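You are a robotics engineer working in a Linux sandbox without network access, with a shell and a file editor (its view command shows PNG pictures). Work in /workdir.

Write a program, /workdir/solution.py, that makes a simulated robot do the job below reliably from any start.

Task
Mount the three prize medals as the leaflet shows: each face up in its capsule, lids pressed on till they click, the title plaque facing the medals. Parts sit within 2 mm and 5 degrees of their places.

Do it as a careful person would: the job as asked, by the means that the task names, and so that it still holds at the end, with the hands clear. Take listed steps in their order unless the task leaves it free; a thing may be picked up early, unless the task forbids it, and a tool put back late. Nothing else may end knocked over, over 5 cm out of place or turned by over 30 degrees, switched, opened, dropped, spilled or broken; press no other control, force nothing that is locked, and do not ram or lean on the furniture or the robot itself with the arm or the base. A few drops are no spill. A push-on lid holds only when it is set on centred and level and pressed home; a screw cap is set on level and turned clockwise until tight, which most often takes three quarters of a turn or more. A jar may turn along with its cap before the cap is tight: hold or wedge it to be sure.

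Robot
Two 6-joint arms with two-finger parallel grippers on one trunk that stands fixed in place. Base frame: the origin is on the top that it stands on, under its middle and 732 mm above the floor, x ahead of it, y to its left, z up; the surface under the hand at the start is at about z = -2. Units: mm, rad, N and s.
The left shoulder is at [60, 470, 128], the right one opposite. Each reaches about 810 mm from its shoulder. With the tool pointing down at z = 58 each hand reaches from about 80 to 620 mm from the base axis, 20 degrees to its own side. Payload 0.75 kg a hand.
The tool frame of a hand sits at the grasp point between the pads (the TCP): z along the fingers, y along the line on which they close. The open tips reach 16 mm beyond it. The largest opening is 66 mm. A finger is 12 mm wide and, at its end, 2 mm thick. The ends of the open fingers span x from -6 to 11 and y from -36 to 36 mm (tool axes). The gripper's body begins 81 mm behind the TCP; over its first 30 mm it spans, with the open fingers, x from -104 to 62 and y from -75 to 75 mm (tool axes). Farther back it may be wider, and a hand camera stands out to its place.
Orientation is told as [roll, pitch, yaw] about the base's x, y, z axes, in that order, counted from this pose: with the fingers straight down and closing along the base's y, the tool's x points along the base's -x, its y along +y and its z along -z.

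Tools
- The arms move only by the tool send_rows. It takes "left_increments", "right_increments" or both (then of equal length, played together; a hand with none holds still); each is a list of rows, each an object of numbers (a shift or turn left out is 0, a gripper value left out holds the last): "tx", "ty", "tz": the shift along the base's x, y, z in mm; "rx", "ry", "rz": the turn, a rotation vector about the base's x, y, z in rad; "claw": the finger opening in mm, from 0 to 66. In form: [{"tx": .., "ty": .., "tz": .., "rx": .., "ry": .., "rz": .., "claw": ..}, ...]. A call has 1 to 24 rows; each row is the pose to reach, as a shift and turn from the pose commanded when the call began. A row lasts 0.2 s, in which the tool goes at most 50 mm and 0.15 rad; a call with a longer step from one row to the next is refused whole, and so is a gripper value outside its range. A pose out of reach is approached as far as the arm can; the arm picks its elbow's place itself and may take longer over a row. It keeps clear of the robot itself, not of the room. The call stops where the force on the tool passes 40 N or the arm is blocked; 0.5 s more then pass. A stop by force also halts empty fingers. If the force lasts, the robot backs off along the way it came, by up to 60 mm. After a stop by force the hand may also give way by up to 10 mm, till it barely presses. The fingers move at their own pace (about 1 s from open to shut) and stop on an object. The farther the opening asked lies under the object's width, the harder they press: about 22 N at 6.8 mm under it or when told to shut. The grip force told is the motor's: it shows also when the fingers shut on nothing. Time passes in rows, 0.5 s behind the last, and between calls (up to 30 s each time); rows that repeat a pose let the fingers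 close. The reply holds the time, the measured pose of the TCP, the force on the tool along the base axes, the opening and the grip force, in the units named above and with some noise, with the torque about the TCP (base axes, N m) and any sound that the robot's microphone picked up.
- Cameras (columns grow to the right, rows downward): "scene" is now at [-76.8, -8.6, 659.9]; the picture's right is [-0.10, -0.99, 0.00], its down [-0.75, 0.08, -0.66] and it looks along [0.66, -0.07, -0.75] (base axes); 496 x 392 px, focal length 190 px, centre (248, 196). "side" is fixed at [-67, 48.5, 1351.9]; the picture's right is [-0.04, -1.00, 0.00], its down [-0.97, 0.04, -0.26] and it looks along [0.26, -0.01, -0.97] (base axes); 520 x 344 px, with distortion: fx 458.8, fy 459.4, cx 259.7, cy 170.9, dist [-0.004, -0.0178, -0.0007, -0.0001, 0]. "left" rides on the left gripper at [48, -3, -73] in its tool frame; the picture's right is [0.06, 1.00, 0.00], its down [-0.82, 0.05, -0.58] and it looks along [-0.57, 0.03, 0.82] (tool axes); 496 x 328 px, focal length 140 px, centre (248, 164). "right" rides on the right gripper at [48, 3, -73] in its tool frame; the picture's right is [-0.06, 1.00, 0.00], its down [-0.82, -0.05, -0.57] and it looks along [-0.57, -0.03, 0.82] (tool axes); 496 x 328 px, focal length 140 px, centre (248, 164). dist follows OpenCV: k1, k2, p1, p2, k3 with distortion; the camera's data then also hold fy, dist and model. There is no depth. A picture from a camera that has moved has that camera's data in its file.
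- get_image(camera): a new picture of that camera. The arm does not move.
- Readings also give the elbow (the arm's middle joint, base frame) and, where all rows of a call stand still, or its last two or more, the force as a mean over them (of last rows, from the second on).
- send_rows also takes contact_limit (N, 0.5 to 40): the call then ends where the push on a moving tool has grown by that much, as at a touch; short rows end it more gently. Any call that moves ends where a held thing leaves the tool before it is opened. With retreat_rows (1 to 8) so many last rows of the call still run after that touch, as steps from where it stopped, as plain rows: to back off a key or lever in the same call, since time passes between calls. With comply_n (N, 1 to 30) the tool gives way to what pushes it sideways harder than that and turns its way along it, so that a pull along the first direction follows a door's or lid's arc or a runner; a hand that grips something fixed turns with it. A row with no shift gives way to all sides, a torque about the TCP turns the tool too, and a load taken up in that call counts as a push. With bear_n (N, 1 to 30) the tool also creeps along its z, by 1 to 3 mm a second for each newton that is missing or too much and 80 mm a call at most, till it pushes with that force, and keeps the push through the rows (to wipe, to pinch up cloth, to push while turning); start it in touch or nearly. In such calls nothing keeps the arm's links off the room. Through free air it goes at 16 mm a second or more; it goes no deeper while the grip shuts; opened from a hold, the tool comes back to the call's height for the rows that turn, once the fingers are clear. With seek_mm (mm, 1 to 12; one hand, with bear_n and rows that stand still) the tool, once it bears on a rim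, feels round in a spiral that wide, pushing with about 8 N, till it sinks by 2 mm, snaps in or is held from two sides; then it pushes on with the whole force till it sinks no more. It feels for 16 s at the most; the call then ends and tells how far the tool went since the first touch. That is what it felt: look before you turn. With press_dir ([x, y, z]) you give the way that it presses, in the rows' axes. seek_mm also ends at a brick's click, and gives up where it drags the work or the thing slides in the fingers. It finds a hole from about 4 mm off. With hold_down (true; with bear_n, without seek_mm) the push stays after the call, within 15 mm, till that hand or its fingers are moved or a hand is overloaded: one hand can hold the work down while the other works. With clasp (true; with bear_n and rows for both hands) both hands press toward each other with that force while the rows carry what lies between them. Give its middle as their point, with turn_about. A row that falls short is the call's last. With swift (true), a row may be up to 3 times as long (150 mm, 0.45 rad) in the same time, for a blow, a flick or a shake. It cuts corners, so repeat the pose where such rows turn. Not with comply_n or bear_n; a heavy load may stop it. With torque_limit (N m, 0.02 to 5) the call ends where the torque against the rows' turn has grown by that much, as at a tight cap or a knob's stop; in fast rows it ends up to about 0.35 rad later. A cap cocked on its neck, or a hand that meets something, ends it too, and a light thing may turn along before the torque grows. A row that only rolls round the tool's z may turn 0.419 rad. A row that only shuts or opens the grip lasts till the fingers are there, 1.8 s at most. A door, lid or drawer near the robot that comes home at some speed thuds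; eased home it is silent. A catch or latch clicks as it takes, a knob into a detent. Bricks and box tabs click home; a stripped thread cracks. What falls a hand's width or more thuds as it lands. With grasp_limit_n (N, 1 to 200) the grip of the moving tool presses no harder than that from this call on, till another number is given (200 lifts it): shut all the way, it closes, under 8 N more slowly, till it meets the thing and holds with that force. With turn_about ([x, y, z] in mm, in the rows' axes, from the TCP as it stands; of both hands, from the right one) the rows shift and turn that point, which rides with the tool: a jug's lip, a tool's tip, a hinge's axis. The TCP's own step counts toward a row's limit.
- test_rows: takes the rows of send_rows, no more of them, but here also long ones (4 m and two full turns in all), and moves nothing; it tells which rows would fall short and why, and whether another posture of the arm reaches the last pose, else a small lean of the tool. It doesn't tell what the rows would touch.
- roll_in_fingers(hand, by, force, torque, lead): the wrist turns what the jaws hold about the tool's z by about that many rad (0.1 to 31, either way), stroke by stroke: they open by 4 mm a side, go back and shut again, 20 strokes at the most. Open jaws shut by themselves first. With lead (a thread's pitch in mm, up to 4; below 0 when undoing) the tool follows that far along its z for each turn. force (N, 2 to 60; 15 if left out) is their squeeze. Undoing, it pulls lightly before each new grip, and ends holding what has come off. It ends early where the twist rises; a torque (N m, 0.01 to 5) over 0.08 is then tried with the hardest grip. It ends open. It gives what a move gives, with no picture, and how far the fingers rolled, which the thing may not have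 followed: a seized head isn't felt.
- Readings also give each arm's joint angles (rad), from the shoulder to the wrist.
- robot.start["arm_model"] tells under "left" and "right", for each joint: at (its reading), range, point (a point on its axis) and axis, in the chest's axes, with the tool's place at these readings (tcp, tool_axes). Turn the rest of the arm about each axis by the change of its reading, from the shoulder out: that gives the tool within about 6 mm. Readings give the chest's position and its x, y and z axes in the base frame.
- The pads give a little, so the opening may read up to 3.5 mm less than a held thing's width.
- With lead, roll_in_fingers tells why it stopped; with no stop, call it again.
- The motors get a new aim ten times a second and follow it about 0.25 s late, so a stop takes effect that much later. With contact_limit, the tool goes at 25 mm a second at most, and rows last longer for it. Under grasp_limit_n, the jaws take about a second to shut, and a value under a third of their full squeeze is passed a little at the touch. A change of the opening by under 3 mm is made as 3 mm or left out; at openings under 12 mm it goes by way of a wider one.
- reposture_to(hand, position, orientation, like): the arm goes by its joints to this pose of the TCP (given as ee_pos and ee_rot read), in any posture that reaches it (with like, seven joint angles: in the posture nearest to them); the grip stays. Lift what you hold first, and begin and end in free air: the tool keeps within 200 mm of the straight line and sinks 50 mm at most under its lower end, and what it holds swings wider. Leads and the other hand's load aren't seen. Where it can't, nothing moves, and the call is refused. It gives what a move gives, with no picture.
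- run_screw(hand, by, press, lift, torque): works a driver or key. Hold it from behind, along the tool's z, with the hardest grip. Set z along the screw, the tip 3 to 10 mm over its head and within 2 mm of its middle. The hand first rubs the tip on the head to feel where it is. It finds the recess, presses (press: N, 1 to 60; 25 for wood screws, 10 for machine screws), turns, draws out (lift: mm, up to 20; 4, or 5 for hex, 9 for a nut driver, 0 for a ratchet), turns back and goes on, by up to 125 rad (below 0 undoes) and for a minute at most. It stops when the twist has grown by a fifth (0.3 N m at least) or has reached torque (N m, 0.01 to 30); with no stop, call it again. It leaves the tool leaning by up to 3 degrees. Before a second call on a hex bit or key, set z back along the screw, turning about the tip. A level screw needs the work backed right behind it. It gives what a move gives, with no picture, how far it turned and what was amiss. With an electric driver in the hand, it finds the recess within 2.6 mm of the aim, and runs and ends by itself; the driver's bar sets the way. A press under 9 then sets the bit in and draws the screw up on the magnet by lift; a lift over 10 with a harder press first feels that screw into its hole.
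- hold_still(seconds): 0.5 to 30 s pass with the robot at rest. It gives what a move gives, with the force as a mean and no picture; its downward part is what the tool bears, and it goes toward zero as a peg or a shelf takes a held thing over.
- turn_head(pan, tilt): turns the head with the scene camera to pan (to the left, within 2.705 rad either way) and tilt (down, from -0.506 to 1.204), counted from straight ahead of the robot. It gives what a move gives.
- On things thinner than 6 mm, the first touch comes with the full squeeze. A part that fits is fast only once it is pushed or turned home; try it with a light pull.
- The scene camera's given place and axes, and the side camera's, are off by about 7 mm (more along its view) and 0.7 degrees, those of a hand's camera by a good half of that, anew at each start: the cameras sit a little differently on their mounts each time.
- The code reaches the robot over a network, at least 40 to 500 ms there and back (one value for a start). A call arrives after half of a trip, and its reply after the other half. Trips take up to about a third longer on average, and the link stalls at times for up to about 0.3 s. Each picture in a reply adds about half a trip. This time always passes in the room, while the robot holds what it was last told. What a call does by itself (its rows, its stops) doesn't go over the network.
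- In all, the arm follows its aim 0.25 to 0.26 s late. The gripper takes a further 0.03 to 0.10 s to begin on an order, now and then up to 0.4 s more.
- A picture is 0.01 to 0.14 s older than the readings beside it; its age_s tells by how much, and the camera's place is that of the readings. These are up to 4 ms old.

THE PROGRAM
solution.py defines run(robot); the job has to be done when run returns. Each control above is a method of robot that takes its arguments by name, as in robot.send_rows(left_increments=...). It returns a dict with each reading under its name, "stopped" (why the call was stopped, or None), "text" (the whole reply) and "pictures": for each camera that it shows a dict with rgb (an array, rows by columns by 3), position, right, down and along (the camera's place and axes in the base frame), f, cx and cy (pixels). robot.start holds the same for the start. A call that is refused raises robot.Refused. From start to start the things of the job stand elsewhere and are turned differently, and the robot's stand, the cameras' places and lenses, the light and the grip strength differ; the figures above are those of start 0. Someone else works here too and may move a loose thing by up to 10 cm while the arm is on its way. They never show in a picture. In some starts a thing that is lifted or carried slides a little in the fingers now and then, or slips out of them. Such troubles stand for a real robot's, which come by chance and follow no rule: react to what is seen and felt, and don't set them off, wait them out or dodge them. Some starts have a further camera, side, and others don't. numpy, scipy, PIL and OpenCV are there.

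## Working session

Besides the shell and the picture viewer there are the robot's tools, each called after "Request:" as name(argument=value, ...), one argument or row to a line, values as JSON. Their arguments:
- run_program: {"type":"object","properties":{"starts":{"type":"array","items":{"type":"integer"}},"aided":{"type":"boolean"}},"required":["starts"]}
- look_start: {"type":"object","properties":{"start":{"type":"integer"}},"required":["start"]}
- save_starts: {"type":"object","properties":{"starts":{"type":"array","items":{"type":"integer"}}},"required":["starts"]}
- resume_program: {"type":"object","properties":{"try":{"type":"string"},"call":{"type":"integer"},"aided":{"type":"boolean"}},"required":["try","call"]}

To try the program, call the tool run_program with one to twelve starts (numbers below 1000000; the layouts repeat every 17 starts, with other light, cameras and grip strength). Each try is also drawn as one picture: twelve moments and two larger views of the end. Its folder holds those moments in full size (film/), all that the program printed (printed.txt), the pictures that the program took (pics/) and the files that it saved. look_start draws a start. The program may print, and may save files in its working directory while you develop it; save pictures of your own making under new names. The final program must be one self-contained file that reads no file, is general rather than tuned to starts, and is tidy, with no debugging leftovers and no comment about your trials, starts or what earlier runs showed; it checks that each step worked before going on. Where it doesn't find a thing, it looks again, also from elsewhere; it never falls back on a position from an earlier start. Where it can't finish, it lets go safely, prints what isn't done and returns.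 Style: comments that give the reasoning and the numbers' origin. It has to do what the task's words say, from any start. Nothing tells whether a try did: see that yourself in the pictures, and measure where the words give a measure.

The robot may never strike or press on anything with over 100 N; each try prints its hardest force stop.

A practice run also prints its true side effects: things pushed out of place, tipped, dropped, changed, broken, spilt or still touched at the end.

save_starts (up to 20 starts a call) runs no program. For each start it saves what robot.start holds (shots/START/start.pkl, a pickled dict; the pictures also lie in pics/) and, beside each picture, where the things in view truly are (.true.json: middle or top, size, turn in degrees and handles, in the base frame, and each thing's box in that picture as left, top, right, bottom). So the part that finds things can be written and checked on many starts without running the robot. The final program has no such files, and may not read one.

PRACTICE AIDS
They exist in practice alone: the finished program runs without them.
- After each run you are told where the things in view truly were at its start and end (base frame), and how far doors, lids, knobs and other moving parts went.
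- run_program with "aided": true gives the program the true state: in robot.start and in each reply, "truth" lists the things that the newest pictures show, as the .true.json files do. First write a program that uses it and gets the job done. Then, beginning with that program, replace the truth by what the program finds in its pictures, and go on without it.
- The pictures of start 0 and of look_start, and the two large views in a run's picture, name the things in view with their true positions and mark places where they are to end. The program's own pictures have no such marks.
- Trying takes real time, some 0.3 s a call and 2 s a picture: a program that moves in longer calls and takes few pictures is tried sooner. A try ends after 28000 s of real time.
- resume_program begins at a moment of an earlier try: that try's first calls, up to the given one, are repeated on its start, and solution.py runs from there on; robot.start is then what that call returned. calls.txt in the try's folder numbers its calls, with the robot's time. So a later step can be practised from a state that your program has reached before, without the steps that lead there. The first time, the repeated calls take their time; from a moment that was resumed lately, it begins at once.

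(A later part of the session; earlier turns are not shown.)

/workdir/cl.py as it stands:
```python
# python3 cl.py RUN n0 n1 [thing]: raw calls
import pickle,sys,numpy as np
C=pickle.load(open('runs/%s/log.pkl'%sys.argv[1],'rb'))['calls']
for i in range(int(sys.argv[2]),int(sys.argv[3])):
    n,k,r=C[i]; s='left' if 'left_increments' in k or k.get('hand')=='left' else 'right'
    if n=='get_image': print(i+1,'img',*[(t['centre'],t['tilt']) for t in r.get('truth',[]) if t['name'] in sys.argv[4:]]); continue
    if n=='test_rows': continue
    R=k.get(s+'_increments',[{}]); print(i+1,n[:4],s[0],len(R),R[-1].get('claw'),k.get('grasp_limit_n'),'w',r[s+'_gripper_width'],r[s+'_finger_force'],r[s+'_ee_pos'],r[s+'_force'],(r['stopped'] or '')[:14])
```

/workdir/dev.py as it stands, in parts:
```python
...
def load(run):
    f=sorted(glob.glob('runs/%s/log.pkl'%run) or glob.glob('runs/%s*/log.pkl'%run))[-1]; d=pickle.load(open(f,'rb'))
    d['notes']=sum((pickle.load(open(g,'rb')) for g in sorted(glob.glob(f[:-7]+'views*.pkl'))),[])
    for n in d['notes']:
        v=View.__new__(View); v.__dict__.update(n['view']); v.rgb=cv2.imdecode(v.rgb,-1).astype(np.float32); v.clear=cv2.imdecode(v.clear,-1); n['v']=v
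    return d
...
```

Request:
run_program(
  starts=[124,125,126,127,128,129,130,131,132,133,134,135],
  aided=true,
)

```text
start 124: the program ran to its end; ended at 703 s after 428 calls; force stops 0; side effects: none; picture: runs/025_start124/film.png
truly, at the start (base frame, mm): small capsule cup middle [232.0, 197.0, 20.0], turned 96.0 degrees; bronze prize medal middle [400.0, -92.0, 23.0], turned -90.0 degrees; large capsule cup middle [254.0, 124.0, 20.0], turned -170.0 degrees; gold prize medal middle [400.0, -182.0, 23.0], turned -90.0 degrees; medium capsule cup middle [415.0, 206.0, 20.0], turned -2.0 degrees; silver prize medal middle [399.0, 3.0, 23.0], turned -90.0 degrees; title plaque middle [421.0, 123.0, 27.0], turned -90.0 degrees; small capsule lid middle [392.0, -342.0, 16.0], turned -51.0 degrees; large capsule lid middle [245.0, -370.0, 16.0], turned 61.0 degrees; medium capsule lid middle [266.0, -266.0, 16.0], turned -90.0 degrees; medal stand middle [290.0, -93.0, 24.0], turned -90.0 degrees; medal board middle [335.0, -93.0, 9.0], turned -90.0 degrees; medal leaflet middle [596.0, -158.0, 130.0], turned -88.0 degrees; library seal press lever middle [294.0, 482.0, 130.0], turned to -0.0 degrees (shut 0.0, open 26.0); library seal press seal die middle [321.0, 482.0, 56.0], slid to -0.0 (shut 0.0, open 16.0); sleeve heat sealer bar middle [606.0, 254.0, 93.0], turned to -0.0 degrees (shut 0.0, open 24.0)
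truly, at the end (base frame, mm): small capsule cup middle [278.0, -18.0, 36.0], turned 84.0 degrees; bronze prize medal middle [278.0, -17.0, 41.0], turned -88.0 degrees; large capsule cup middle [279.0, -94.0, 36.0], turned -173.0 degrees; gold prize medal middle [279.0, -94.0, 41.0], turned -90.0 degrees; medium capsule cup middle [279.0, -171.0, 36.0], turned -67.0 degrees; silver prize medal middle [279.0, -171.0, 41.0], turned -90.0 degrees; title plaque middle [328.0, -93.0, 43.0], turned -90.0 degrees; small capsule lid middle [278.0, -18.0, 42.0], turned -13.0 degrees; large capsule lid middle [279.0, -94.0, 42.0], turned 96.0 degrees; medium capsule lid middle [279.0, -171.0, 42.0], turned -81.0 degrees; library seal press lever middle [294.0, 482.0, 130.0], turned to -0.0 degrees (shut 0.0, open 26.0); library seal press seal die middle [321.0, 482.0, 56.0], slid to -0.0 (shut 0.0, open 16.0); library seal press middle [321.0, 482.0, 47.0], turned -90.0 degrees; numbering press knob middle [324.0, -668.0, 72.0], turned to -0.0 degrees (shut 0.0, open 18.0); postage printer print key middle [589.0, -456.0, 127.0], slid to -0.0 (shut 0.0, open 3.0); hole punch middle [297.0, 672.0, 28.0], turned -90.0 degrees
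truly, parts that move: library seal press lever turns from 0 (shut) to 26 (open) degrees: -0 at the start, -0 to -0 on the way, -0 at the end; library seal press seal die slides from 0 (shut) to 16 (open) mm: -0 at the start, -0 to -0 on the way, -0 at the end; sleeve heat sealer bar turns from 0 (shut) to 24 (open) degrees: -0 at the start, -0 to -0 on the way, -0 at the end; hole punch lever turns from 0 (shut) to 20 (open) degrees: -0 at the start, -0 to -0 on the way, -0 at the end; numbering press knob turns from 0 (shut) to 18 (open) degrees: -0 at the start, -0 to -0 on the way, -0 at the end; postage printer print key slides from 0 (shut) to 3 (open) mm: -0 at the start, -0 to -0 on the way, -0 at the end
All three medals and the plaque are mounted.

start 125: the program ran to its end; ended at 688 s after 468 calls; force stops 0; side effects: none; picture: runs/025_start125/film.png
truly, at the start (base frame, mm): small capsule cup middle [287.0, 221.0, 17.0], turned 75.0 degrees; bronze prize medal middle [398.0, -2.0, 20.0], turned -95.0 degrees; large capsule cup middle [362.0, 283.0, 17.0], turned 108.0 degrees; gold prize medal middle [389.0, -92.0, 20.0], turned -95.0 degrees; medium capsule cup middle [456.0, 298.0, 17.0], turned 98.0 degrees; silver prize medal middle [407.0, 92.0, 20.0], turned -95.0 degrees; title plaque middle [441.0, 210.0, 25.0], turned -95.0 degrees; small capsule lid middle [414.0, -204.0, 13.0], turned 114.0 degrees; large capsule lid middle [262.0, -341.0, -1.0], turned 96.0 degrees; medium capsule lid middle [216.0, -156.0, 13.0], turned 141.0 degrees; medal stand middle [288.0, 8.0, 22.0], turned -95.0 degrees; medal board middle [333.0, 4.0, 7.0], turned -95.0 degrees; medal leaflet middle [592.0, -28.0, 127.0],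 turned -99.0 degrees; library seal press lever middle [352.0, 580.0, 128.0], turned to -0.0 degrees (shut 0.0, open 26.0); library seal press seal die middle [379.0, 577.0, 54.0], slid to -0.0 (shut 0.0, open 16.0); picture postcard middle [736.0, -100.0, 303.0], turned -95.0 degrees
truly, at the end (base frame, mm): small capsule cup middle [285.0, 86.0, 33.0], turned 62.0 degrees; bronze prize medal middle [285.0, 87.0, 39.0], turned -95.0 degrees; large capsule cup middle [278.0, 10.0, 33.0], turned 78.0 degrees; gold prize medal middle [278.0, 10.0, 39.0], turned -94.0 degrees; medium capsule cup middle [270.0, -68.0, 33.0], turned 65.0 degrees; silver prize medal middle [270.0, -69.0, 39.0], turned -98.0 degrees; title plaque middle [327.0, 6.0, 41.0], turned -95.0 degrees; small capsule lid middle [285.0, 86.0, 40.0], turned 146.0 degrees; large capsule lid middle [278.0, 10.0, 40.0], turned 92.0 degrees; medium capsule lid middle [270.0, -68.0, 40.0], turned 140.0 degrees; library seal press lever middle [352.0, 580.0, 128.0], turned to -0.0 degrees (shut 0.0, open 26.0); numbering press knob middle [263.0, -567.0, 70.0], turned to -0.0 degrees (shut 0.0, open 18.0); library seal press seal die middle [379.0, 577.0, 54.0], slid to -0.0 (shut 0.0, open 16.0); numbering press middle [267.0, -567.0, 38.0], turned -95.0 degrees; postage printer print key middle [548.0, -383.0, 125.0], slid to -0.0 (shut 0.0, open 3.0); library seal press middle [379.0, 577.0, 45.0], turned -95.0 degrees
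truly, parts that move: library seal press lever turns from 0 (shut) to 26 (open) degrees: -0 at the start, -0 to -0 on the way, -0 at the end; library seal press seal die slides from 0 (shut) to 16 (open) mm: -0 at the start, -0 to -0 on the way, -0 at the end; numbering press knob turns from 0 (shut) to 18 (open) degrees: -0 at the start, -0 to -0 on the way, -0 at the end; postage printer print key slides from 0 (shut) to 3 (open) mm: -0 at the start, -0 to -0 on the way, -0 at the end; sleeve heat sealer bar turns from 0 (shut) to 24 (open) degrees: -0 at the start, -0 to -0 on the way, -0 at the end; coin counting bank zero key slides from 0 (shut) to 3 (open) mm: -0 at the start, -0 to -0 on the way, -0 at the end; desk right top drawer slides from 0 (shut) to 360 (open) mm: 54.6 at the start, 54.6 to 54.6 on the way, 54.6 at the end
All three medals and the plaque are mounted.

start 126: the program ran to its end; ended at 676 s after 406 calls; force stops 0; side effects: none; picture: runs/025_start126/film.png
truly, at the start (base frame, mm): small capsule cup middle [250.0, 349.0, 20.0], turned -164.0 degrees; bronze prize medal middle [378.0, 68.0, 23.0], turned -86.0 degrees; large capsule cup middle [182.0, 324.0, 20.0], turned -20.0 degrees; gold prize medal middle [384.0, -22.0, 23.0], turned -86.0 degrees; medium capsule cup middle [174.0, -17.0, 13.0], turned -6.0 degrees; silver prize medal middle [371.0, 163.0, 23.0], turned -86.0 degrees; title plaque middle [385.0, 284.0, 28.0], turned -86.0 degrees; small capsule lid middle [406.0, -151.0, 16.0], turned 166.0 degrees; large capsule lid middle [172.0, -173.0, 2.0], turned 85.0 degrees; medium capsule lid middle [367.0, -236.0, 16.0], turned -64.0 degrees; numbering press knob middle [340.0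, -512.0, 73.0], turned to -0.0 degrees (shut 0.0, open 18.0); numbering press middle [343.0, -511.0, 41.0], turned -86.0 degrees; postage printer print key middle [590.0, -283.0, 128.0], slid to -0.0 (shut 0.0, open 3.0); postcard bundle middle [642.0, -505.0, 53.0], turned -105.0 degrees; postcard bundle middle [630.0, -495.0, 31.0], turned -79.0 degrees; postcard bundle middle [636.0, -500.0, 9.0], turned -96.0 degrees
truly, at the end (base frame, mm): small capsule cup middle [251.0, 135.0, 36.0], turned 170.0 degrees; bronze prize medal middle [251.0, 136.0, 42.0], turned -84.0 degrees; large capsule cup middle [257.0, 59.0, 36.0], turned -32.0 degrees; gold prize medal middle [257.0, 60.0, 42.0], turned -86.0 degrees; medium capsule cup middle [263.0, -19.0, 36.0], turned -43.0 degrees; silver prize medal middle [262.0, -19.0, 42.0], turned -86.0 degrees; title plaque middle [306.0, 64.0, 44.0], turned -86.0 degrees; small capsule lid middle [251.0, 135.0, 43.0], turned -138.0 degrees; large capsule lid middle [257.0, 59.0, 43.0], turned 115.0 degrees; medium capsule lid middle [263.0, -19.0, 43.0], turned -35.0 degrees; numbering press knob middle [340.0, -512.0, 73.0], turned to -0.0 degrees (shut 0.0, open 18.0); library seal press lever middle [235.0, 634.0, 130.0], turned to -0.0 degrees (shut 0.0, open 26.0); numbering press middle [343.0, -511.0, 41.0], turned -86.0 degrees; library seal press seal die middle [262.0, 636.0, 56.0], slid to -0.0 (shut 0.0, open 16.0); library seal press middle [262.0, 636.0, 48.0], turned -86.0 degrees; sleeve heat sealer bar middle [562.0, 427.0, 94.0], turned to -0.0 degrees (shut 0.0, open 24.0)
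truly, parts that move: numbering press knob turns from 0 (shut) to 18 (open) degrees: -0 at the start, -0 to -0 on the way, -0 at the end; postage printer print key slides from 0 (shut) to 3 (open) mm: -0 at the start, -0 to -0 on the way, -0 at the end; library seal press lever turns from 0 (shut) to 26 (open) degrees: -0 at the start, -0 to -0 on the way, -0 at the end; library seal press seal die slides from 0 (shut) to 16 (open) mm: -0 at the start, -0 to -0 on the way, -0 at the end; sleeve heat sealer bar turns from 0 (shut) to 24 (open) degrees: -0 at the start, -0 to -0 on the way, -0 at the end; desk right top drawer slides from 0 (shut) to 360 (open) mm: 0 at the start, 0 to 0 on the way, 0 at the end
All three medals and the plaque are mounted.

start 127: the program ran to its end; ended at 783 s after 458 calls; force stops 0; side effects: none; picture: runs/025_start127/film.png
truly, at the start (base frame, mm): small capsule cup middle [299.0, 266.0, 21.0], turned -138.0 degrees; bronze prize medal middle [396.0, -46.0, 24.0], turned -97.0 degrees; large capsule cup middle [384.0, 256.0, 21.0], turned 108.0 degrees; gold prize medal middle [385.0, -136.0, 24.0], turned -97.0 degrees; medium capsule cup middle [221.0, 254.0, 14.0], turned -160.0 degrees; silver prize medal middle [407.0, 48.0, 24.0], turned -97.0 degrees; title plaque middle [444.0, 164.0, 28.0], turned -97.0 degrees; small capsule lid middle [369.0, -269.0, 17.0], turned 97.0 degrees; large capsule lid middle [206.0, -357.0, 11.0], turned 15.0 degrees; medium capsule lid middle [254.0, -215.0, 17.0], turned -55.0 degrees; library seal press lever middle [363.0, 537.0, 131.0], turned to -0.0 degrees (shut 0.0, open 26.0); medal stand middle [287.0, -33.0, 25.0], turned -97.0 degrees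; medal board middle [331.0, -39.0, 10.0], turned -97.0 degrees; library seal press seal die middle [390.0, 533.0, 57.0], slid to -0.0 (shut 0.0, open 16.0); library seal press middle [390.0, 533.0, 48.0], turned -97.0 degrees; sleeve heat sealer bar middle [644.0, 272.0, 95.0], turned to -0.0 degrees (shut 0.0, open 24.0)
truly, at the end (base frame, mm): small capsule cup middle [285.0, 43.0, 37.0], turned -164.0 degrees; bronze prize medal middle [285.0, 43.0, 42.0], turned -96.0 degrees; large capsule cup middle [276.0, -32.0, 37.0], turned 82.0 degrees; gold prize medal middle [276.0, -31.0, 42.0], turned -96.0 degrees; medium capsule cup middle [266.0, -110.0, 37.0], turned 127.0 degrees; silver prize medal middle [265.0, -110.0, 42.0], turned -98.0 degrees; title plaque middle [325.0, -37.0, 44.0], turned -97.0 degrees; small capsule lid middle [285.0, 43.0, 44.0], turned 130.0 degrees; large capsule lid middle [276.0, -32.0, 44.0], turned 71.0 degrees; medium capsule lid middle [266.0, -110.0, 44.0], turned -48.0 degrees; library seal press lever middle [363.0, 537.0, 131.0], turned to -0.0 degrees (shut 0.0, open 26.0); library seal press seal die middle [390.0, 533.0, 57.0], slid to -0.0 (shut 0.0, open 16.0); numbering press knob middle [249.0, -608.0, 73.0], turned to -0.0 degrees (shut 0.0, open 18.0); library seal press middle [390.0, 533.0, 48.0], turned -97.0 degrees; postage printer print key middle [538.0, -431.0, 129.0], slid to -0.0 (shut 0.0, open 3.0); numbering press middle [253.0, -608.0, 41.0], turned -97.0 degrees
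truly, parts that move: library seal press lever turns from 0 (shut) to 26 (open) degrees: -0 at the start, -0 to -0 on the way, -0 at the end; library seal press seal die slides from 0 (shut) to 16 (open) mm: -0 at the start, -0 to -0 on the way, -0 at the end; sleeve heat sealer bar turns from 0 (shut) to 24 (open) degrees: -0 at the start, -0 to -0 on the way, -0 at the end; numbering press knob turns from 0 (shut) to 18 (open) degrees: -0 at the start, -0 to -0 on the way, -0 at the end; postage printer print key slides from 0 (shut) to 3 (open) mm: -0 at the start, -0 to -0 on the way, -0 at the end; hole punch lever turns from 0 (shut) to 20 (open) degrees: -0 at the start, -0 to -0 on the way, -0 at the end; desk right top drawer slides from 0 (shut) to 360 (open) mm: 0 at the start, 0 to 0 on the way, 0 at the end
All three medals and the plaque are mounted.

start 128: the program ran to its end; ended at 854 s after 482 calls; force stops 0; side effects: none; picture: runs/025_start128/film.png
truly, at the start (base frame, mm): small capsule cup middle [183.0, 197.0, 14.0], turned 136.0 degrees; bronze prize medal middle [348.0, -84.0, 17.0], turned -89.0 degrees; large capsule cup middle [232.0, 111.0, 14.0], turned 7.0 degrees; gold prize medal middle [350.0, -174.0, 17.0], turned -89.0 degrees; medium capsule cup middle [283.0, 196.0, 14.0], turned 112.0 degrees; silver prize medal middle [347.0, 11.0, 17.0], turned -89.0 degrees; title plaque middle [368.0, 132.0, 21.0], turned -89.0 degrees; small capsule lid middle [356.0, -247.0, 10.0], turned 125.0 degrees; large capsule lid middle [210.0, -414.0, 4.0], turned 170.0 degrees; medium capsule lid middle [296.0, -374.0, 10.0], turned -173.0 degrees; postage printer print key middle [540.0, -446.0, 121.0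], slid to -0.0 (shut 0.0, open 3.0); postage printer middle [553.0, -445.0, 54.0], turned -89.0 degrees; sleeve heat sealer bar middle [552.0, 265.0, 88.0], turned to -0.0 degrees (shut 0.0, open 24.0); numbering press knob middle [278.0, -660.0, 66.0], turned to -0.0 degrees (shut 0.0, open 18.0); sleeve heat sealer middle [541.0, 265.0, 29.0], turned -89.0 degrees; library seal press lever middle [241.0, 478.0, 124.0], turned to -0.0 degrees (shut 0.0, open 26.0)
truly, at the end (base frame, mm): small capsule cup middle [225.0, -8.0, 30.0], turned 135.0 degrees; bronze prize medal middle [225.0, -8.0, 35.0], turned -87.0 degrees; large capsule cup middle [227.0, -84.0, 30.0], turned 1.0 degrees; gold prize medal middle [226.0, -85.0, 35.0], turned -87.0 degrees; medium capsule cup middle [229.0, -162.0, 30.0], turned 55.0 degrees; silver prize medal middle [229.0, -163.0, 35.0], turned -89.0 degrees; title plaque middle [276.0, -82.0, 37.0], turned -89.0 degrees; small capsule lid middle [225.0, -8.0, 36.0], turned 158.0 degrees; large capsule lid middle [227.0, -84.0, 36.0], turned -121.0 degrees; medium capsule lid middle [229.0, -162.0, 36.0], turned -128.0 degrees; library seal press lever middle [241.0, 478.0, 124.0], turned to -0.0 degrees (shut 0.0, open 26.0); library seal press seal die middle [267.0, 484.0, 50.0], slid to -0.0 (shut 0.0, open 16.0); library seal press middle [267.0, 484.0, 41.0], turned -77.0 degrees; postage printer print key middle [540.0, -446.0, 121.0], slid to -0.0 (shut 0.0, open 3.0); numbering press knob middle [278.0, -660.0, 66.0], turned to -0.0 degrees (shut 0.0, open 18.0); hole punch lever middle [240.0, 680.0, 66.0], turned to -0.0 degrees (shut 0.0, open 20.0)
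truly, parts that move: postage printer print key slides from 0 (shut) to 3 (open) mm: -0 at the start, -0 to -0 on the way, -0 at the end; sleeve heat sealer bar turns from 0 (shut) to 24 (open) degrees: -0 at the start, -0 to -0 on the way, -0 at the end; numbering press knob turns from 0 (shut) to 18 (open) degrees: -0 at the start, -0 to -0 on the way, -0 at the end; library seal press lever turns from 0 (shut) to 26 (open) degrees: -0 at the start, -0 to -0 on the way, -0 at the end; library seal press seal die slides from 0 (shut) to 16 (open) mm: -0 at the start, -0 to -0 on the way, -0 at the end; hole punch lever turns from 0 (shut) to 20 (open) degrees: -0 at the start, -0 to -0 on the way, -0 at the end; coin counting bank zero key slides from 0 (shut) to 3 (open) mm: -0 at the start, -0 to -0 on the way, -0 at the end; desk right top drawer slides from 0 (shut) to 360 (open) mm: 50.6 at the start, 50.6 to 50.6 on the way, 50.6 at the end
All three medals and the plaque are mounted.

start 129: the program ran to its end; ended at 651 s after 438 calls; force stops 0; side effects: none; picture: runs/025_start129/film.png
truly, at the start (base frame, mm): small capsule cup middle [249.0, 387.0, 22.0], turned 82.0 degrees; bronze prize medal middle [372.0, 84.0, 25.0], turned -88.0 degrees; large capsule cup middle [211.0, 243.0, 22.0], turned 112.0 degrees; gold prize medal middle [376.0, -6.0, 25.0], turned -88.0 degrees; medium capsule cup middle [322.0, 411.0, 15.0], turned -175.0 degrees; silver prize medal middle [369.0, 179.0, 25.0], turned -88.0 degrees; title plaque middle [387.0, 300.0, 29.0], turned -88.0 degrees; small capsule lid middle [367.0, -105.0, 18.0], turned -51.0 degrees; large capsule lid middle [242.0, -220.0, 18.0], turned -170.0 degrees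; medium capsule lid middle [185.0, -103.0, 16.0], turned 69.0 degrees; numbering press knob middle [315.0, -493.0, 74.0], turned to -0.0 degrees (shut 0.0, open 18.0); numbering press middle [319.0, -493.0, 42.0], turned -88.0 degrees; postcard bundle middle [617.0, -497.0, 54.0], turned -107.0 degrees; postcard bundle middle [606.0, -487.0, 32.0], turned -81.0 degrees; postage printer print key middle [573.0, -273.0, 130.0], slid to -0.0 (shut 0.0, open 3.0); postcard bundle middle [611.0, -492.0, 10.0], turned -98.0 degrees
truly, at the end (base frame, mm): small capsule cup middle [249.0, 156.0, 38.0], turned 47.0 degrees; bronze prize medal middle [248.0, 157.0, 43.0], turned -88.0 degrees; large capsule cup middle [253.0, 80.0, 38.0], turned 106.0 degrees; gold prize medal middle [253.0, 80.0, 43.0], turned -88.0 degrees; medium capsule cup middle [255.0, 2.0, 38.0], turned 91.0 degrees; silver prize medal middle [254.0, 2.0, 43.0], turned -89.0 degrees; title plaque middle [301.0, 81.0, 45.0], turned -88.0 degrees; small capsule lid middle [249.0, 156.0, 45.0], turned -1.0 degrees; large capsule lid middle [253.0, 80.0, 45.0], turned -154.0 degrees; medium capsule lid middle [255.0, 2.0, 45.0], turned 16.0 degrees; numbering press knob middle [315.0, -493.0, 74.0], turned to -0.0 degrees (shut 0.0, open 18.0); numbering press middle [319.0, -493.0, 42.0], turned -88.0 degrees; library seal press lever middle [249.0, 655.0, 132.0], turned to -0.0 degrees (shut 0.0, open 26.0); library seal press seal die middle [276.0, 656.0, 58.0], slid to -0.0 (shut 0.0, open 16.0); sleeve heat sealer bar middle [568.0, 437.0, 96.0], turned to -0.0 degrees (shut 0.0, open 24.0); library seal press middle [276.0, 656.0, 49.0], turned -88.0 degrees
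truly, parts that move: numbering press knob turns from 0 (shut) to 18 (open) degrees: -0 at the start, -0 to -0 on the way, -0 at the end; postage printer print key slides from 0 (shut) to 3 (open) mm: -0 at the start, -0 to -0 on the way, -0 at the end; library seal press lever turns from 0 (shut) to 26 (open) degrees: -0 at the start, -0 to -0 on the way, -0 at the end; library seal press seal die slides from 0 (shut) to 16 (open) mm: -0 at the start, -0 to -0 on the way, -0 at the end; sleeve heat sealer bar turns from 0 (shut) to 24 (open) degrees: -0 at the start, -0 to -0 on the way, -0 at the end; desk right top drawer slides from 0 (shut) to 360 (open) mm: 0 at the start, 0 to 0 on the way, 0 at the end
All three medals and the plaque are mounted.

start 130: the program ran to its end; ended at 742 s after 473 calls; force stops 0; side effects: none; picture: runs/025_start130/film.png
truly, at the start (base frame, mm): small capsule cup middle [223.0, 310.0, 21.0], turned 29.0 degrees; bronze prize medal middle [376.0, -9.0, 24.0], turned -96.0 degrees; large capsule cup middle [269.0, 226.0, 21.0], turned -37.0 degrees; gold prize medal middle [367.0, -98.0, 24.0], turned -96.0 degrees; medium capsule cup middle [381.0, 292.0, 21.0], turned 25.0 degrees; silver prize medal middle [385.0, 86.0, 24.0], turned -96.0 degrees; title plaque middle [420.0, 203.0, 28.0], turned -96.0 degrees; small capsule lid middle [360.0, -231.0, 17.0], turned 71.0 degrees; large capsule lid middle [141.0, -258.0, 11.0], turned -126.0 degrees; medium capsule lid middle [224.0, -167.0, 17.0], turned -96.0 degrees; postage printer print key middle [525.0, -390.0, 128.0], slid to -0.0 (shut 0.0, open 3.0); numbering press knob middle [239.0, -573.0, 73.0], turned to -0.0 degrees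 (shut 0.0, open 18.0); postage printer middle [537.0, -391.0, 61.0], turned -96.0 degrees; library seal press lever middle [332.0, 574.0, 131.0], turned to -0.0 degrees (shut 0.0, open 26.0); postcard bundle middle [539.0, -618.0, 53.0], turned -115.0 degrees; postcard bundle middle [529.0, -607.0, 31.0], turned -89.0 degrees
truly, at the end (base frame, mm): small capsule cup middle [264.0, 80.0, 37.0], turned 55.0 degrees; bronze prize medal middle [264.0, 79.0, 42.0], turned -96.0 degrees; large capsule cup middle [256.0, 3.0, 37.0], turned -55.0 degrees; gold prize medal middle [256.0, 2.0, 42.0], turned -95.0 degrees; medium capsule cup middle [248.0, -74.0, 37.0], turned -15.0 degrees; silver prize medal middle [247.0, -74.0, 42.0], turned -97.0 degrees; title plaque middle [305.0, -1.0, 44.0], turned -96.0 degrees; small capsule lid middle [264.0, 80.0, 43.0], turned 128.0 degrees; large capsule lid middle [256.0, 3.0, 43.0], turned -144.0 degrees; medium capsule lid middle [248.0, -74.0, 43.0], turned -92.0 degrees; library seal press lever middle [332.0, 574.0, 131.0], turned to -0.0 degrees (shut 0.0, open 26.0); numbering press knob middle [239.0, -573.0, 73.0], turned to -0.0 degrees (shut 0.0, open 18.0); library seal press seal die middle [359.0, 571.0, 57.0], slid to -0.0 (shut 0.0, open 16.0); postage printer print key middle [525.0, -390.0, 128.0], slid to -0.0 (shut 0.0, open 3.0); numbering press middle [243.0, -573.0, 41.0], turned -96.0 degrees; library seal press middle [359.0, 571.0, 48.0], turned -96.0 degrees
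truly, parts that move: postage printer print key slides from 0 (shut) to 3 (open) mm: -0 at the start, -0 to -0 on the way, -0 at the end; numbering press knob turns from 0 (shut) to 18 (open) degrees: -0 at the start, -0 to -0 on the way, -0 at the end; library seal press lever turns from 0 (shut) to 26 (open) degrees: -0 at the start, -0 to -0 on the way, -0 at the end; library seal press seal die slides from 0 (shut) to 16 (open) mm: -0 at the start, -0 to -0 on the way, -0 at the end; sleeve heat sealer bar turns from 0 (shut) to 24 (open) degrees: -0 at the start, -0 to -0 on the way, -0 at the end; coin counting bank zero key slides from 0 (shut) to 3 (open) mm: -0 at the start, -0 to -0 on the way, -0 at the end; desk right top drawer slides from 0 (shut) to 360 (open) mm: 0 at the start, 0 to 0 on the way, 0 at the end
All three medals and the plaque are mounted.

start 131: the program ran to its end; ended at 642 s after 430 calls; force stops 0; side effects: none; picture: runs/025_start131/film.png
truly, at the start (base frame, mm): small capsule cup middle [180.0, 273.0, 8.0], turned 28.0 degrees; bronze prize medal middle [352.0, -71.0, 25.0], turned -95.0 degrees; large capsule cup middle [315.0, 251.0, 19.0], turned -45.0 degrees; gold prize medal middle [345.0, -160.0, 25.0], turned -95.0 degrees; medium capsule cup middle [327.0, 161.0, 22.0], turned -59.0 degrees; silver prize medal middle [360.0, 24.0, 25.0], turned -95.0 degrees; title plaque middle [393.0, 142.0, 29.0], turned -95.0 degrees; small capsule lid middle [324.0, -307.0, 18.0], turned 79.0 degrees; large capsule lid middle [144.0, -329.0, 18.0], turned -40.0 degrees; medium capsule lid middle [239.0, -227.0, 18.0], turned 80.0 degrees; medal board middle [287.0, -65.0, 11.0], turned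 -95.0 degrees; medal stand middle [243.0, -61.0, 26.0], turned -95.0 degrees; sleeve heat sealer bar middle [590.0, 256.0, 96.0], turned to -0.0 degrees (shut 0.0, open 24.0); medal leaflet middle [563.0, -157.0, 132.0], turned -95.0 degrees; library seal press lever middle [299.0, 511.0, 132.0], turned to -0.0 degrees (shut 0.0, open 26.0); sleeve heat sealer middle [579.0, 257.0, 37.0], turned -95.0 degrees
truly, at the end (base frame, mm): small capsule cup middle [238.0, 15.0, 38.0], turned 19.0 degrees; bronze prize medal middle [238.0, 15.0, 43.0], turned -95.0 degrees; large capsule cup middle [231.0, -60.0, 38.0], turned -163.0 degrees; gold prize medal middle [231.0, -61.0, 43.0], turned -97.0 degrees; medium capsule cup middle [225.0, -138.0, 38.0], turned -128.0 degrees; silver prize medal middle [225.0, -139.0, 43.0], turned -93.0 degrees; title plaque middle [281.0, -64.0, 45.0], turned -95.0 degrees; small capsule lid middle [238.0, 15.0, 44.0], turned 117.0 degrees; large capsule lid middle [231.0, -60.0, 44.0], turned -33.0 degrees; medium capsule lid middle [225.0, -138.0, 44.0], turned 90.0 degrees; library seal press lever middle [299.0, 511.0, 132.0], turned to -0.0 degrees (shut 0.0, open 26.0); library seal press seal die middle [326.0, 509.0, 58.0], slid to -0.0 (shut 0.0, open 16.0); library seal press middle [326.0, 509.0, 49.0], turned -95.0 degrees; postage printer print key middle [507.0, -450.0, 129.0], slid to -0.0 (shut 0.0, open 3.0); numbering press knob middle [224.0, -637.0, 74.0], turned to -0.0 degrees (shut 0.0, open 18.0); postage printer middle [520.0, -451.0, 62.0], turned -95.0 degrees
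truly, parts that move: sleeve heat sealer bar turns from 0 (shut) to 24 (open) degrees: -0 at the start, -0 to -0 on the way, -0 at the end; library seal press lever turns from 0 (shut) to 26 (open) degrees: -0 at the start, -0 to -0 on the way, -0 at the end; library seal press seal die slides from 0 (shut) to 16 (open) mm: -0 at the start, -0 to -0 on the way, -0 at the end; postage printer print key slides from 0 (shut) to 3 (open) mm: -0 at the start, -0 to -0 on the way, -0 at the end; numbering press knob turns from 0 (shut) to 18 (open) degrees: -0 at the start, -0 to -0 on the way, -0 at the end; hole punch lever turns from 0 (shut) to 20 (open) degrees: -0 at the start, -0 to -0 on the way, -0 at the end; desk right top drawer slides from 0 (shut) to 360 (open) mm: 0 at the start, 0 to 0 on the way, 0 at the end
All three medals and the plaque are mounted.

start 132: the program ran to its end; ended at 625 s after 399 calls; force stops 0; side effects: none; picture: runs/025_start132/film.png
truly, at the start (base frame, mm): small capsule cup middle [264.0, 352.0, 20.0], turned 69.0 degrees; bronze prize medal middle [360.0, 43.0, 23.0], turned -93.0 degrees; large capsule cup middle [295.0, 254.0, 20.0], turned 69.0 degrees; gold prize medal middle [356.0, -47.0, 23.0], turned -93.0 degrees; medium capsule cup middle [341.0, 323.0, 20.0], turned 4.0 degrees; silver prize medal middle [365.0, 138.0, 23.0], turned -93.0 degrees; title plaque middle [394.0, 257.0, 27.0], turned -93.0 degrees; small capsule lid middle [291.0, -136.0, 16.0], turned -139.0 degrees; large capsule lid middle [225.0, -246.0, 16.0], turned 147.0 degrees; medium capsule lid middle [217.0, -122.0, 16.0], turned -93.0 degrees; numbering press knob middle [251.0, -527.0, 72.0], turned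 to -0.0 degrees (shut 0.0, open 18.0); postage printer print key middle [528.0, -331.0, 127.0], slid to -0.0 (shut 0.0, open 3.0); postcard bundle middle [552.0, -557.0, 52.0], turned -112.0 degrees; postcard bundle middle [542.0, -547.0, 30.0], turned -86.0 degrees; numbering press middle [255.0, -527.0, 40.0], turned -93.0 degrees; postage printer middle [540.0, -331.0, 60.0], turned -93.0 degrees
truly, at the end (base frame, mm): small capsule cup middle [243.0, 126.0, 36.0], turned 41.0 degrees; bronze prize medal middle [243.0, 126.0, 41.0], turned -91.0 degrees; large capsule cup middle [240.0, 49.0, 36.0], turned 45.0 degrees; gold prize medal middle [240.0, 49.0, 41.0], turned -94.0 degrees; medium capsule cup middle [236.0, -28.0, 36.0], turned -37.0 degrees; silver prize medal middle [236.0, -28.0, 41.0], turned -94.0 degrees; title plaque middle [289.0, 48.0, 43.0], turned -93.0 degrees; small capsule lid middle [243.0, 126.0, 42.0], turned -63.0 degrees; large capsule lid middle [240.0, 49.0, 42.0], turned 163.0 degrees; medium capsule lid middle [236.0, -28.0, 42.0], turned -91.0 degrees; numbering press knob middle [251.0, -527.0, 72.0], turned to -0.0 degrees (shut 0.0, open 18.0); library seal press lever middle [288.0, 622.0, 130.0], turned to -0.0 degrees (shut 0.0, open 26.0); numbering press middle [255.0, -527.0, 40.0], turned -93.0 degrees; library seal press seal die middle [315.0, 621.0, 56.0], slid to -0.0 (shut 0.0, open 16.0); postage printer print key middle [528.0, -331.0, 127.0], slid to -0.0 (shut 0.0, open 3.0); library seal press middle [315.0, 621.0, 47.0], turned -93.0 degrees
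truly, parts that move: numbering press knob turns from 0 (shut) to 18 (open) degrees: -0 at the start, -0 to -0 on the way, -0 at the end; postage printer print key slides from 0 (shut) to 3 (open) mm: -0 at the start, -0 to -0 on the way, -0 at the end; library seal press lever turns from 0 (shut) to 26 (open) degrees: -0 at the start, -0 to -0 on the way, -0 at the end; library seal press seal die slides from 0 (shut) to 16 (open) mm: -0 at the start, -0 to -0 on the way, -0 at the end; sleeve heat sealer bar turns from 0 (shut) to 24 (open) degrees: -0 at the start, -0 to -0 on the way, -0 at the end; desk right top drawer slides from 0 (shut) to 360 (open) mm: 0 at the start, 0 to 0 on the way, 0 at the end
All three medals and the plaque are mounted.

start 133: the program ran to its end; ended at 758 s after 425 calls; force stops 0; side effects: none; picture: runs/025_start133/film.png
truly, at the start (base frame, mm): small capsule cup middle [174.0, 216.0, 14.0], turned 161.0 degrees; bronze prize medal middle [347.0, -70.0, 24.0], turned -97.0 degrees; large capsule cup middle [263.0, 111.0, 21.0], turned 1.0 degrees; gold prize medal middle [336.0, -159.0, 24.0], turned -97.0 degrees; medium capsule cup middle [389.0, 230.0, 21.0], turned -109.0 degrees; silver prize medal middle [358.0, 24.0, 24.0], turned -97.0 degrees; title plaque middle [394.0, 141.0, 28.0], turned -97.0 degrees; small capsule lid middle [289.0, -238.0, 17.0], turned 53.0 degrees; large capsule lid middle [139.0, -255.0, 17.0], turned 18.0 degrees; medium capsule lid middle [279.0, -318.0, 17.0], turned -127.0 degrees; medal board middle [282.0, -62.0, 10.0], turned -97.0 degrees; medal stand middle [237.0, -57.0, 25.0], turned -97.0 degrees; medal leaflet middle [556.0, -102.0, 131.0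], turned -94.0 degrees; library seal press lever middle [313.0, 513.0, 131.0], turned to -0.0 degrees (shut 0.0, open 26.0); sleeve heat sealer bar middle [594.0, 249.0, 94.0], turned to -0.0 degrees (shut 0.0, open 24.0); library seal press seal die middle [339.0, 510.0, 57.0], slid to -0.0 (shut 0.0, open 16.0)
truly, at the end (base frame, mm): small capsule cup middle [236.0, 20.0, 37.0], turned -142.0 degrees; bronze prize medal middle [235.0, 19.0, 42.0], turned -96.0 degrees; large capsule cup middle [227.0, -56.0, 37.0], turned -39.0 degrees; gold prize medal middle [227.0, -56.0, 42.0], turned -97.0 degrees; medium capsule cup middle [218.0, -134.0, 37.0], turned -158.0 degrees; silver prize medal middle [219.0, -134.0, 42.0], turned -96.0 degrees; title plaque middle [276.0, -61.0, 44.0], turned -96.0 degrees; small capsule lid middle [236.0, 20.0, 43.0], turned 80.0 degrees; large capsule lid middle [227.0, -56.0, 43.0], turned 16.0 degrees; medium capsule lid middle [218.0, -134.0, 43.0], turned -92.0 degrees; library seal press lever middle [313.0, 513.0, 131.0], turned to -0.0 degrees (shut 0.0, open 26.0); library seal press seal die middle [339.0, 510.0, 57.0], slid to -0.0 (shut 0.0, open 16.0); postage printer print key middle [489.0, -454.0, 128.0], slid to -0.0 (shut 0.0, open 3.0); library seal press middle [339.0, 510.0, 48.0], turned -97.0 degrees; numbering press knob middle [201.0, -632.0, 73.0], turned to -0.0 degrees (shut 0.0, open 18.0); postage printer middle [502.0, -455.0, 61.0], turned -97.0 degrees
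truly, parts that move: library seal press lever turns from 0 (shut) to 26 (open) degrees: -0 at the start, -0 to -0 on the way, -0 at the end; sleeve heat sealer bar turns from 0 (shut) to 24 (open) degrees: -0 at the start, -0 to -0 on the way, -0 at the end; library seal press seal die slides from 0 (shut) to 16 (open) mm: -0 at the start, -0 to -0 on the way, -0 at the end; postage printer print key slides from 0 (shut) to 3 (open) mm: -0 at the start, -0 to -0 on the way, -0 at the end; numbering press knob turns from 0 (shut) to 18 (open) degrees: -0 at the start, -0 to -0 on the way, -0 at the end; hole punch lever turns from 0 (shut) to 20 (open) degrees: -0 at the start, -0 to -0 on the way, -0 at the end; desk right top drawer slides from 0 (shut) to 360 (open) mm: 0 at the start, 0 to 0 on the way, 0 at the end
All three medals and the plaque are mounted.

start 134: the program ran to its end; ended at 703 s after 430 calls; force stops 0; side effects: none; picture: runs/025_start134/film.png
truly, at the start (base frame, mm): small capsule cup middle [399.0, 243.0, 18.0], turned -88.0 degrees; bronze prize medal middle [351.0, -71.0, 25.0], turned -96.0 degrees; large capsule cup middle [280.0, 95.0, 22.0], turned 82.0 degrees; gold prize medal middle [341.0, -161.0, 25.0], turned -96.0 degrees; medium capsule cup middle [322.0, 176.0, 22.0], turned 71.0 degrees; silver prize medal middle [361.0, 23.0, 25.0], turned -96.0 degrees; title plaque middle [398.0, 140.0, 30.0], turned -96.0 degrees; small capsule lid middle [326.0, -251.0, 18.0], turned -71.0 degrees; large capsule lid middle [148.0, -344.0, 18.0], turned 175.0 degrees; medium capsule lid middle [324.0, -365.0, 18.0], turned 56.0 degrees; medal stand middle [242.0, -59.0, 27.0], turned -96.0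 degrees; medal board middle [286.0, -64.0, 12.0], turned -96.0 degrees; medal leaflet middle [528.0, -125.0, 132.0], turned -95.0 degrees; sleeve heat sealer bar middle [597.0, 248.0, 96.0], turned to -0.0 degrees (shut 0.0, open 24.0); sleeve heat sealer middle [586.0, 250.0, 38.0], turned -96.0 degrees; library seal press lever middle [314.0, 512.0, 132.0], turned to -0.0 degrees (shut 0.0, open 26.0)
truly, at the end (base frame, mm): small capsule cup middle [240.0, 19.0, 38.0], turned 150.0 degrees; bronze prize medal middle [240.0, 18.0, 44.0], turned -98.0 degrees; large capsule cup middle [231.0, -58.0, 38.0], turned 70.0 degrees; gold prize medal middle [231.0, -58.0, 44.0], turned -97.0 degrees; medium capsule cup middle [223.0, -136.0, 38.0], turned 14.0 degrees; silver prize medal middle [223.0, -137.0, 44.0], turned -96.0 degrees; title plaque middle [280.0, -63.0, 46.0], turned -96.0 degrees; small capsule lid middle [240.0, 19.0, 45.0], turned -41.0 degrees; large capsule lid middle [231.0, -58.0, 45.0], turned 174.0 degrees; medium capsule lid middle [223.0, -136.0, 45.0], turned 63.0 degrees; library seal press lever middle [314.0, 512.0, 132.0], turned to -0.0 degrees (shut 0.0, open 26.0); library seal press seal die middle [341.0, 509.0, 58.0], slid to -0.0 (shut 0.0, open 16.0); postage printer print key middle [495.0, -455.0, 130.0], slid to -0.0 (shut 0.0, open 3.0); library seal press middle [341.0, 509.0, 50.0], turned -96.0 degrees; numbering press knob middle [207.0, -634.0, 75.0], turned to -0.0 degrees (shut 0.0, open 18.0); postage printer middle [508.0, -456.0, 62.0], turned -96.0 degrees
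truly, parts that move: sleeve heat sealer bar turns from 0 (shut) to 24 (open) degrees: -0 at the start, -0 to -0 on the way, -0 at the end; library seal press lever turns from 0 (shut) to 26 (open) degrees: -0 at the start, -0 to -0 on the way, -0 at the end; library seal press seal die slides from 0 (shut) to 16 (open) mm: -0 at the start, -0 to -0 on the way, -0 at the end; postage printer print key slides from 0 (shut) to 3 (open) mm: -0 at the start, -0 to -0 on the way, -0 at the end; numbering press knob turns from 0 (shut) to 18 (open) degrees: -0 at the start, -0 to -0 on the way, -0 at the end; hole punch lever turns from 0 (shut) to 20 (open) degrees: -0 at the start, -0 to -0 on the way, -0 at the end; desk right top drawer slides from 0 (shut) to 360 (open) mm: 30.3 at the start, 30.3 to 30.3 on the way, 30.3 at the end
All three medals and the plaque are mounted.

start 135: the program ran to its end; ended at 659 s after 398 calls; force stops 0; side effects: none; picture: runs/025_start135/film.png
truly, at the start (base frame, mm): small capsule cup middle [146.0, 311.0, 14.0], turned -157.0 degrees; bronze prize medal middle [374.0, 68.0, 21.0], turned -83.0 degrees; large capsule cup middle [245.0, 244.0, 18.0], turned 100.0 degrees; gold prize medal middle [385.0, -21.0, 21.0], turned -83.0 degrees; medium capsule cup middle [295.0, 364.0, 18.0], turned -118.0 degrees; silver prize medal middle [363.0, 162.0, 21.0], turned -83.0 degrees; title plaque middle [372.0, 284.0, 26.0], turned -83.0 degrees; small capsule lid middle [390.0, -177.0, 14.0], turned 45.0 degrees; large capsule lid middle [243.0, -228.0, 14.0], turned 119.0 degrees; medium capsule lid middle [310.0, -124.0, 14.0], turned 99.0 degrees; numbering press knob middle [363.0, -512.0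, 71.0], turned to -0.0 degrees (shut 0.0, open 18.0); numbering press middle [367.0, -512.0, 39.0], turned -83.0 degrees; sleeve heat sealer bar middle [541.0, 436.0, 92.0], turned to -0.0 degrees (shut 0.0, open 24.0); postage printer print key middle [603.0, -272.0, 126.0], slid to -0.0 (shut 0.0, open 3.0); postcard bundle middle [665.0, -491.0, 51.0], turned -102.0 degrees; postcard bundle middle [653.0, -483.0, 29.0], turned -76.0 degrees
truly, at the end (base frame, mm): small capsule cup middle [246.0, 130.0, 34.0], turned 169.0 degrees; bronze prize medal middle [245.0, 130.0, 40.0], turned -83.0 degrees; large capsule cup middle [255.0, 53.0, 34.0], turned 87.0 degrees; gold prize medal middle [255.0, 53.0, 40.0], turned -82.0 degrees; medium capsule cup middle [264.0, -24.0, 34.0], turned -162.0 degrees; silver prize medal middle [264.0, -24.0, 40.0], turned -83.0 degrees; title plaque middle [304.0, 59.0, 42.0], turned -83.0 degrees; small capsule lid middle [246.0, 130.0, 41.0], turned 104.0 degrees; large capsule lid middle [255.0, 53.0, 41.0], turned 135.0 degrees; medium capsule lid middle [264.0, -24.0, 41.0], turned 110.0 degrees; numbering press knob middle [363.0, -512.0, 71.0], turned to -0.0 degrees (shut 0.0, open 18.0); library seal press lever middle [206.0, 627.0, 128.0], turned to -0.0 degrees (shut 0.0, open 26.0); numbering press middle [367.0, -512.0, 39.0], turned -83.0 degrees; library seal press seal die middle [232.0, 630.0, 55.0], slid to -0.0 (shut 0.0, open 16.0); sleeve heat sealer bar middle [541.0, 436.0, 92.0], turned to -0.0 degrees (shut 0.0, open 24.0); library seal press middle [232.0, 630.0, 46.0], turned -83.0 degrees
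truly, parts that move: numbering press knob turns from 0 (shut) to 18 (open) degrees: -0 at the start, -0 to -0 on the way, -0 at the end; sleeve heat sealer bar turns from 0 (shut) to 24 (open) degrees: -0 at the start, -0 to -0 on the way, -0 at the end; postage printer print key slides from 0 (shut) to 3 (open) mm: -0 at the start, -0 to -0 on the way, -0 at the end; library seal press lever turns from 0 (shut) to 26 (open) degrees: -0 at the start, -0 to -0 on the way, -0 at the end; library seal press seal die slides from 0 (shut) to 16 (open) mm: -0 at the start, -0 to -0 on the way, -0 at the end; desk right top drawer slides from 0 (shut) to 360 (open) mm: 0 at the start, 0 to 0 on the way, 0 at the end
All three medals and the plaque are mounted.
```

```bash
cd /workdir; python3 res.py 025 | cut -c1-110; cat > by.py <<'E'
# python3 by.py RUNS: bystanders that moved (aided runs)
import sys,glob,pickle,numpy as np
for f in sorted(sum([glob.glob('runs/%s_*/log.pkl'%r) for r in sys.argv[1:]],[])):
    d=pickle.load(open(f,'rb')); T={}
    for i,r in enumerate([d['start']]+[c[2] for c in d['calls']]):
        names=[t['name'] for t in r.get('truth') or []]
        for t in r.get('truth') or []:
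            n=t['name']
            if 'capsule' in n or 'prize' in n or 'plaque' in n or 'postcard' in n or 'centre' not in t or names.count(n)>1: continue
            v=np.r_[t['centre'],t.get('yaw',0)]
            if n in T and abs(v-T[n][0]).max()>2.5 and abs(v-T[n][0]).max()<100: print(f[5:-8],n,T[n][1],i,T[n][0],v); T[n]=[v,i]
            T.setdefault(n,[v,i])[1]=i
E
python3 by.py 022 023 024 025
```

```text
start124 428c l z16/27/26 t0/0/0 y+0 | s z16/27/26 t0/0/0 y+2 | m z16/27/26 t0/0/0 y+0 | P z15 t0 y+0
start125 468c l z16/28/27 t0/0/0 y+1 | s z16/28/27 t0/0/0 y+0 | m z16/28/27 t0/0/0 y-3 | P z16 t0 y+0
       233 TROUBLE large lid it is not where it was')
start126 406c l z16/28/27 t0/0/0 y+0 | s z16/28/27 t0/0/0 y+2 | m z16/28/27 t0/0/0 y+0 | P z16 t0 y+0
start127 458c l z16/27/27 t0/0/0 y+1 | s z16/27/27 t0/0/0 y+1 | m z16/27/27 t0/0/0 y-1 | P z15 t0 y+0
start128 482c l z16/27/26 t0/0/0 y+2 | s z16/27/26 t0/0/0 y+2 | m z16/27/26 t0/0/0 y+0 | P z15 t0 y+0
       114 TROUBLE medium cup row 6 (right hand): the held thing left the tool; the commanded pose is now t
start129 438c l z16/27/27 t0/0/0 y+0 | s z16/27/27 t0/0/0 y+0 | m z16/27/27 t0/0/0 y-1 | P z15 t0 y+0
start130 473c l z16/27/26 t0/0/0 y+1 | s z16/27/26 t0/0/0 y+0 | m z16/27/26 t0/0/0 y-1 | P z15 t0 y+0
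       175 TROUBLE small medal row 3 (right hand): the held thing left the tool; the commanded pose is now 
       255 TROUBLE large lid it is not where it was')
start131 430c l z16/27/26 t0/0/0 y-2 | s z16/27/26 t0/0/0 y+0 | m z16/27/26 t0/0/0 y+2 | P z15 t0 y+0
start132 399c l z16/27/26 t0/0/0 y-1 | s z16/27/26 t0/0/0 y+2 | m z16/27/26 t0/0/0 y-1 | P z15 t0 y+0
start133 425c l z16/27/26 t0/0/0 y+0 | s z16/27/26 t0/0/0 y+1 | m z16/27/26 t0/0/0 y+1 | P z15 t0 y+1
       30 TROUBLE large cup it is not where it was')
start134 430c l z16/28/27 t0/0/0 y-1 | s z16/28/27 t0/0/0 y-2 | m z16/28/27 t0/0/0 y+0 | P z16 t0 y+0
start135 398c l z16/28/27 t0/0/0 y+1 | s z16/28/27 t0/0/0 y+0 | m z16/28/27 t0/0/0 y+0 | P z16 t0 y+0
```

```bash
cd /workdir && cat > x1.py <<'E'
import sys,glob,pickle,numpy as np
d=pickle.load(open('runs/025_start128/log.pkl','rb')); last=None
s=d['start']; print(s['left_ee_pos'],s['left_ee_rot'],s['left_joint angles'],s['right_ee_pos'])
for i,r in enumerate([d['start']]+[c[2] for c in d['calls']]):
    for t in r.get('truth') or []:
        if t['name'].startswith('library seal press') and t['name']=='library seal press' and (t['centre'],t.get('yaw'))!=last: print(i,t); last=(t['centre'],t.get('yaw'))
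print([t for t in s['truth'] if 'seal press' in t['name']])
for k in range(17):
    s=pickle.load(open('shots/%d/start.pkl'%k,'rb')); T=pickle.load(open('tab.pkl','rb'))[k]; print(k,s['left_ee_pos'],s['right_ee_pos'],T.get('library seal press',{}).get('centre'),T.get('library seal press',{}).get('yaw'),T['title plaque']['yaw'])
E
python3 x1.py; python3 cl.py 025_start128 0 6
```

```text
[351.3, 224.9, 220.5] [0.012, 0.016, -0.003] [0.698, 0.086, 0.0, 1.492, 0.002, 1.587, 0.693] [394.3, -470.0, 214.7]
1 {'name': 'library seal press', 'centre': [267.0, 484.0, 41.0], 'size': [152.0, 150.0, 100.0], 'yaw': -77.0, 'tilt': 0, 'foot_top_z': [-9.0, 91.0]}
[{'name': 'library seal press lever', 'centre': [241.0, 478.0, 124.0], 'handles': [[216.0, 472.0, 158.0]], 'moves': 'turns', 'axis': [0.23, -0.97, 0.0], 'pivot': [297.0, 491.0, 81.0], 'now': -0.0, 'shut_open': [0.0, 26.0]}]
0 [377.1, 361.6, 257.6] [284.9, -24.1, 224.7] [369.0, 582.0, 48.0] -96.0 -96.0
1 [350.5, 227.5, 219.8] [394.0, -471.5, 212.3] None None -92.0
2 [337.2, 348.3, 253.5] [394.3, -469.8, 201.8] None None -94.0
3 [294.0, 298.8, 318.3] [287.2, -6.6, 219.2] None None -85.0
4 [433.6, 339.0, 226.9] [286.7, -9.6, 224.5] None None -91.0
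5 [382.0, 237.8, 225.7] [275.8, -81.6, 277.4] None None -90.0
6 [293.1, 299.3, 341.8] [347.0, -53.5, 221.1] None None -95.0
7 [281.0, 413.3, 358.4] [394.1, -470.0, 201.7] None None -86.0
8 [298.6, 294.3, 326.4] [287.4, -8.9, 224.9] [390.0, 533.0, 48.0] -97.0 -97.0
9 [321.0, 146.8, 220.0] [394.7, -470.1, 214.7] None None -89.0
10 [334.5, 461.1, 298.2] [394.5, -469.4, 202.0] None None -88.0
11 [359.7, 350.9, 304.5] [284.1, 2.5, 224.7] None None -96.0
12 [338.8, 245.4, 259.8] [286.8, -10.9, 226.1] None None -95.0
13 [291.0, 301.8, 336.6] [300.2, -469.6, 323.8] None None -93.0
14 [314.3, 277.9, 314.5] [285.6, -22.5, 225.3] None None -97.0
15 [299.4, 188.3, 281.0] [339.0, -91.4, 227.1] None None -96.0
16 [261.5, 379.3, 315.9] [394.7, -470.1, 202.3] None None -83.0
1 repo l 1 None None w 65.9 0.1 [292.3, 428.7, 242.0] [5.6, -1.5, 2.7] 
2 repo r 1 None None w 65.9 0.0 [293.3, -430.3, 242.2] [4.8, 0.1, 2.9] 
3 img
4 send l 16 66.0 None w 65.9 0.0 [197.1, 109.1, 191.6] [-1.4, 6.5, -3.2] 
5 img
6 send l 12 66.0 None w 65.9 0.1 [272.5, 26.7, 110.7] [-4.1, 7.5, -1.5] 
```

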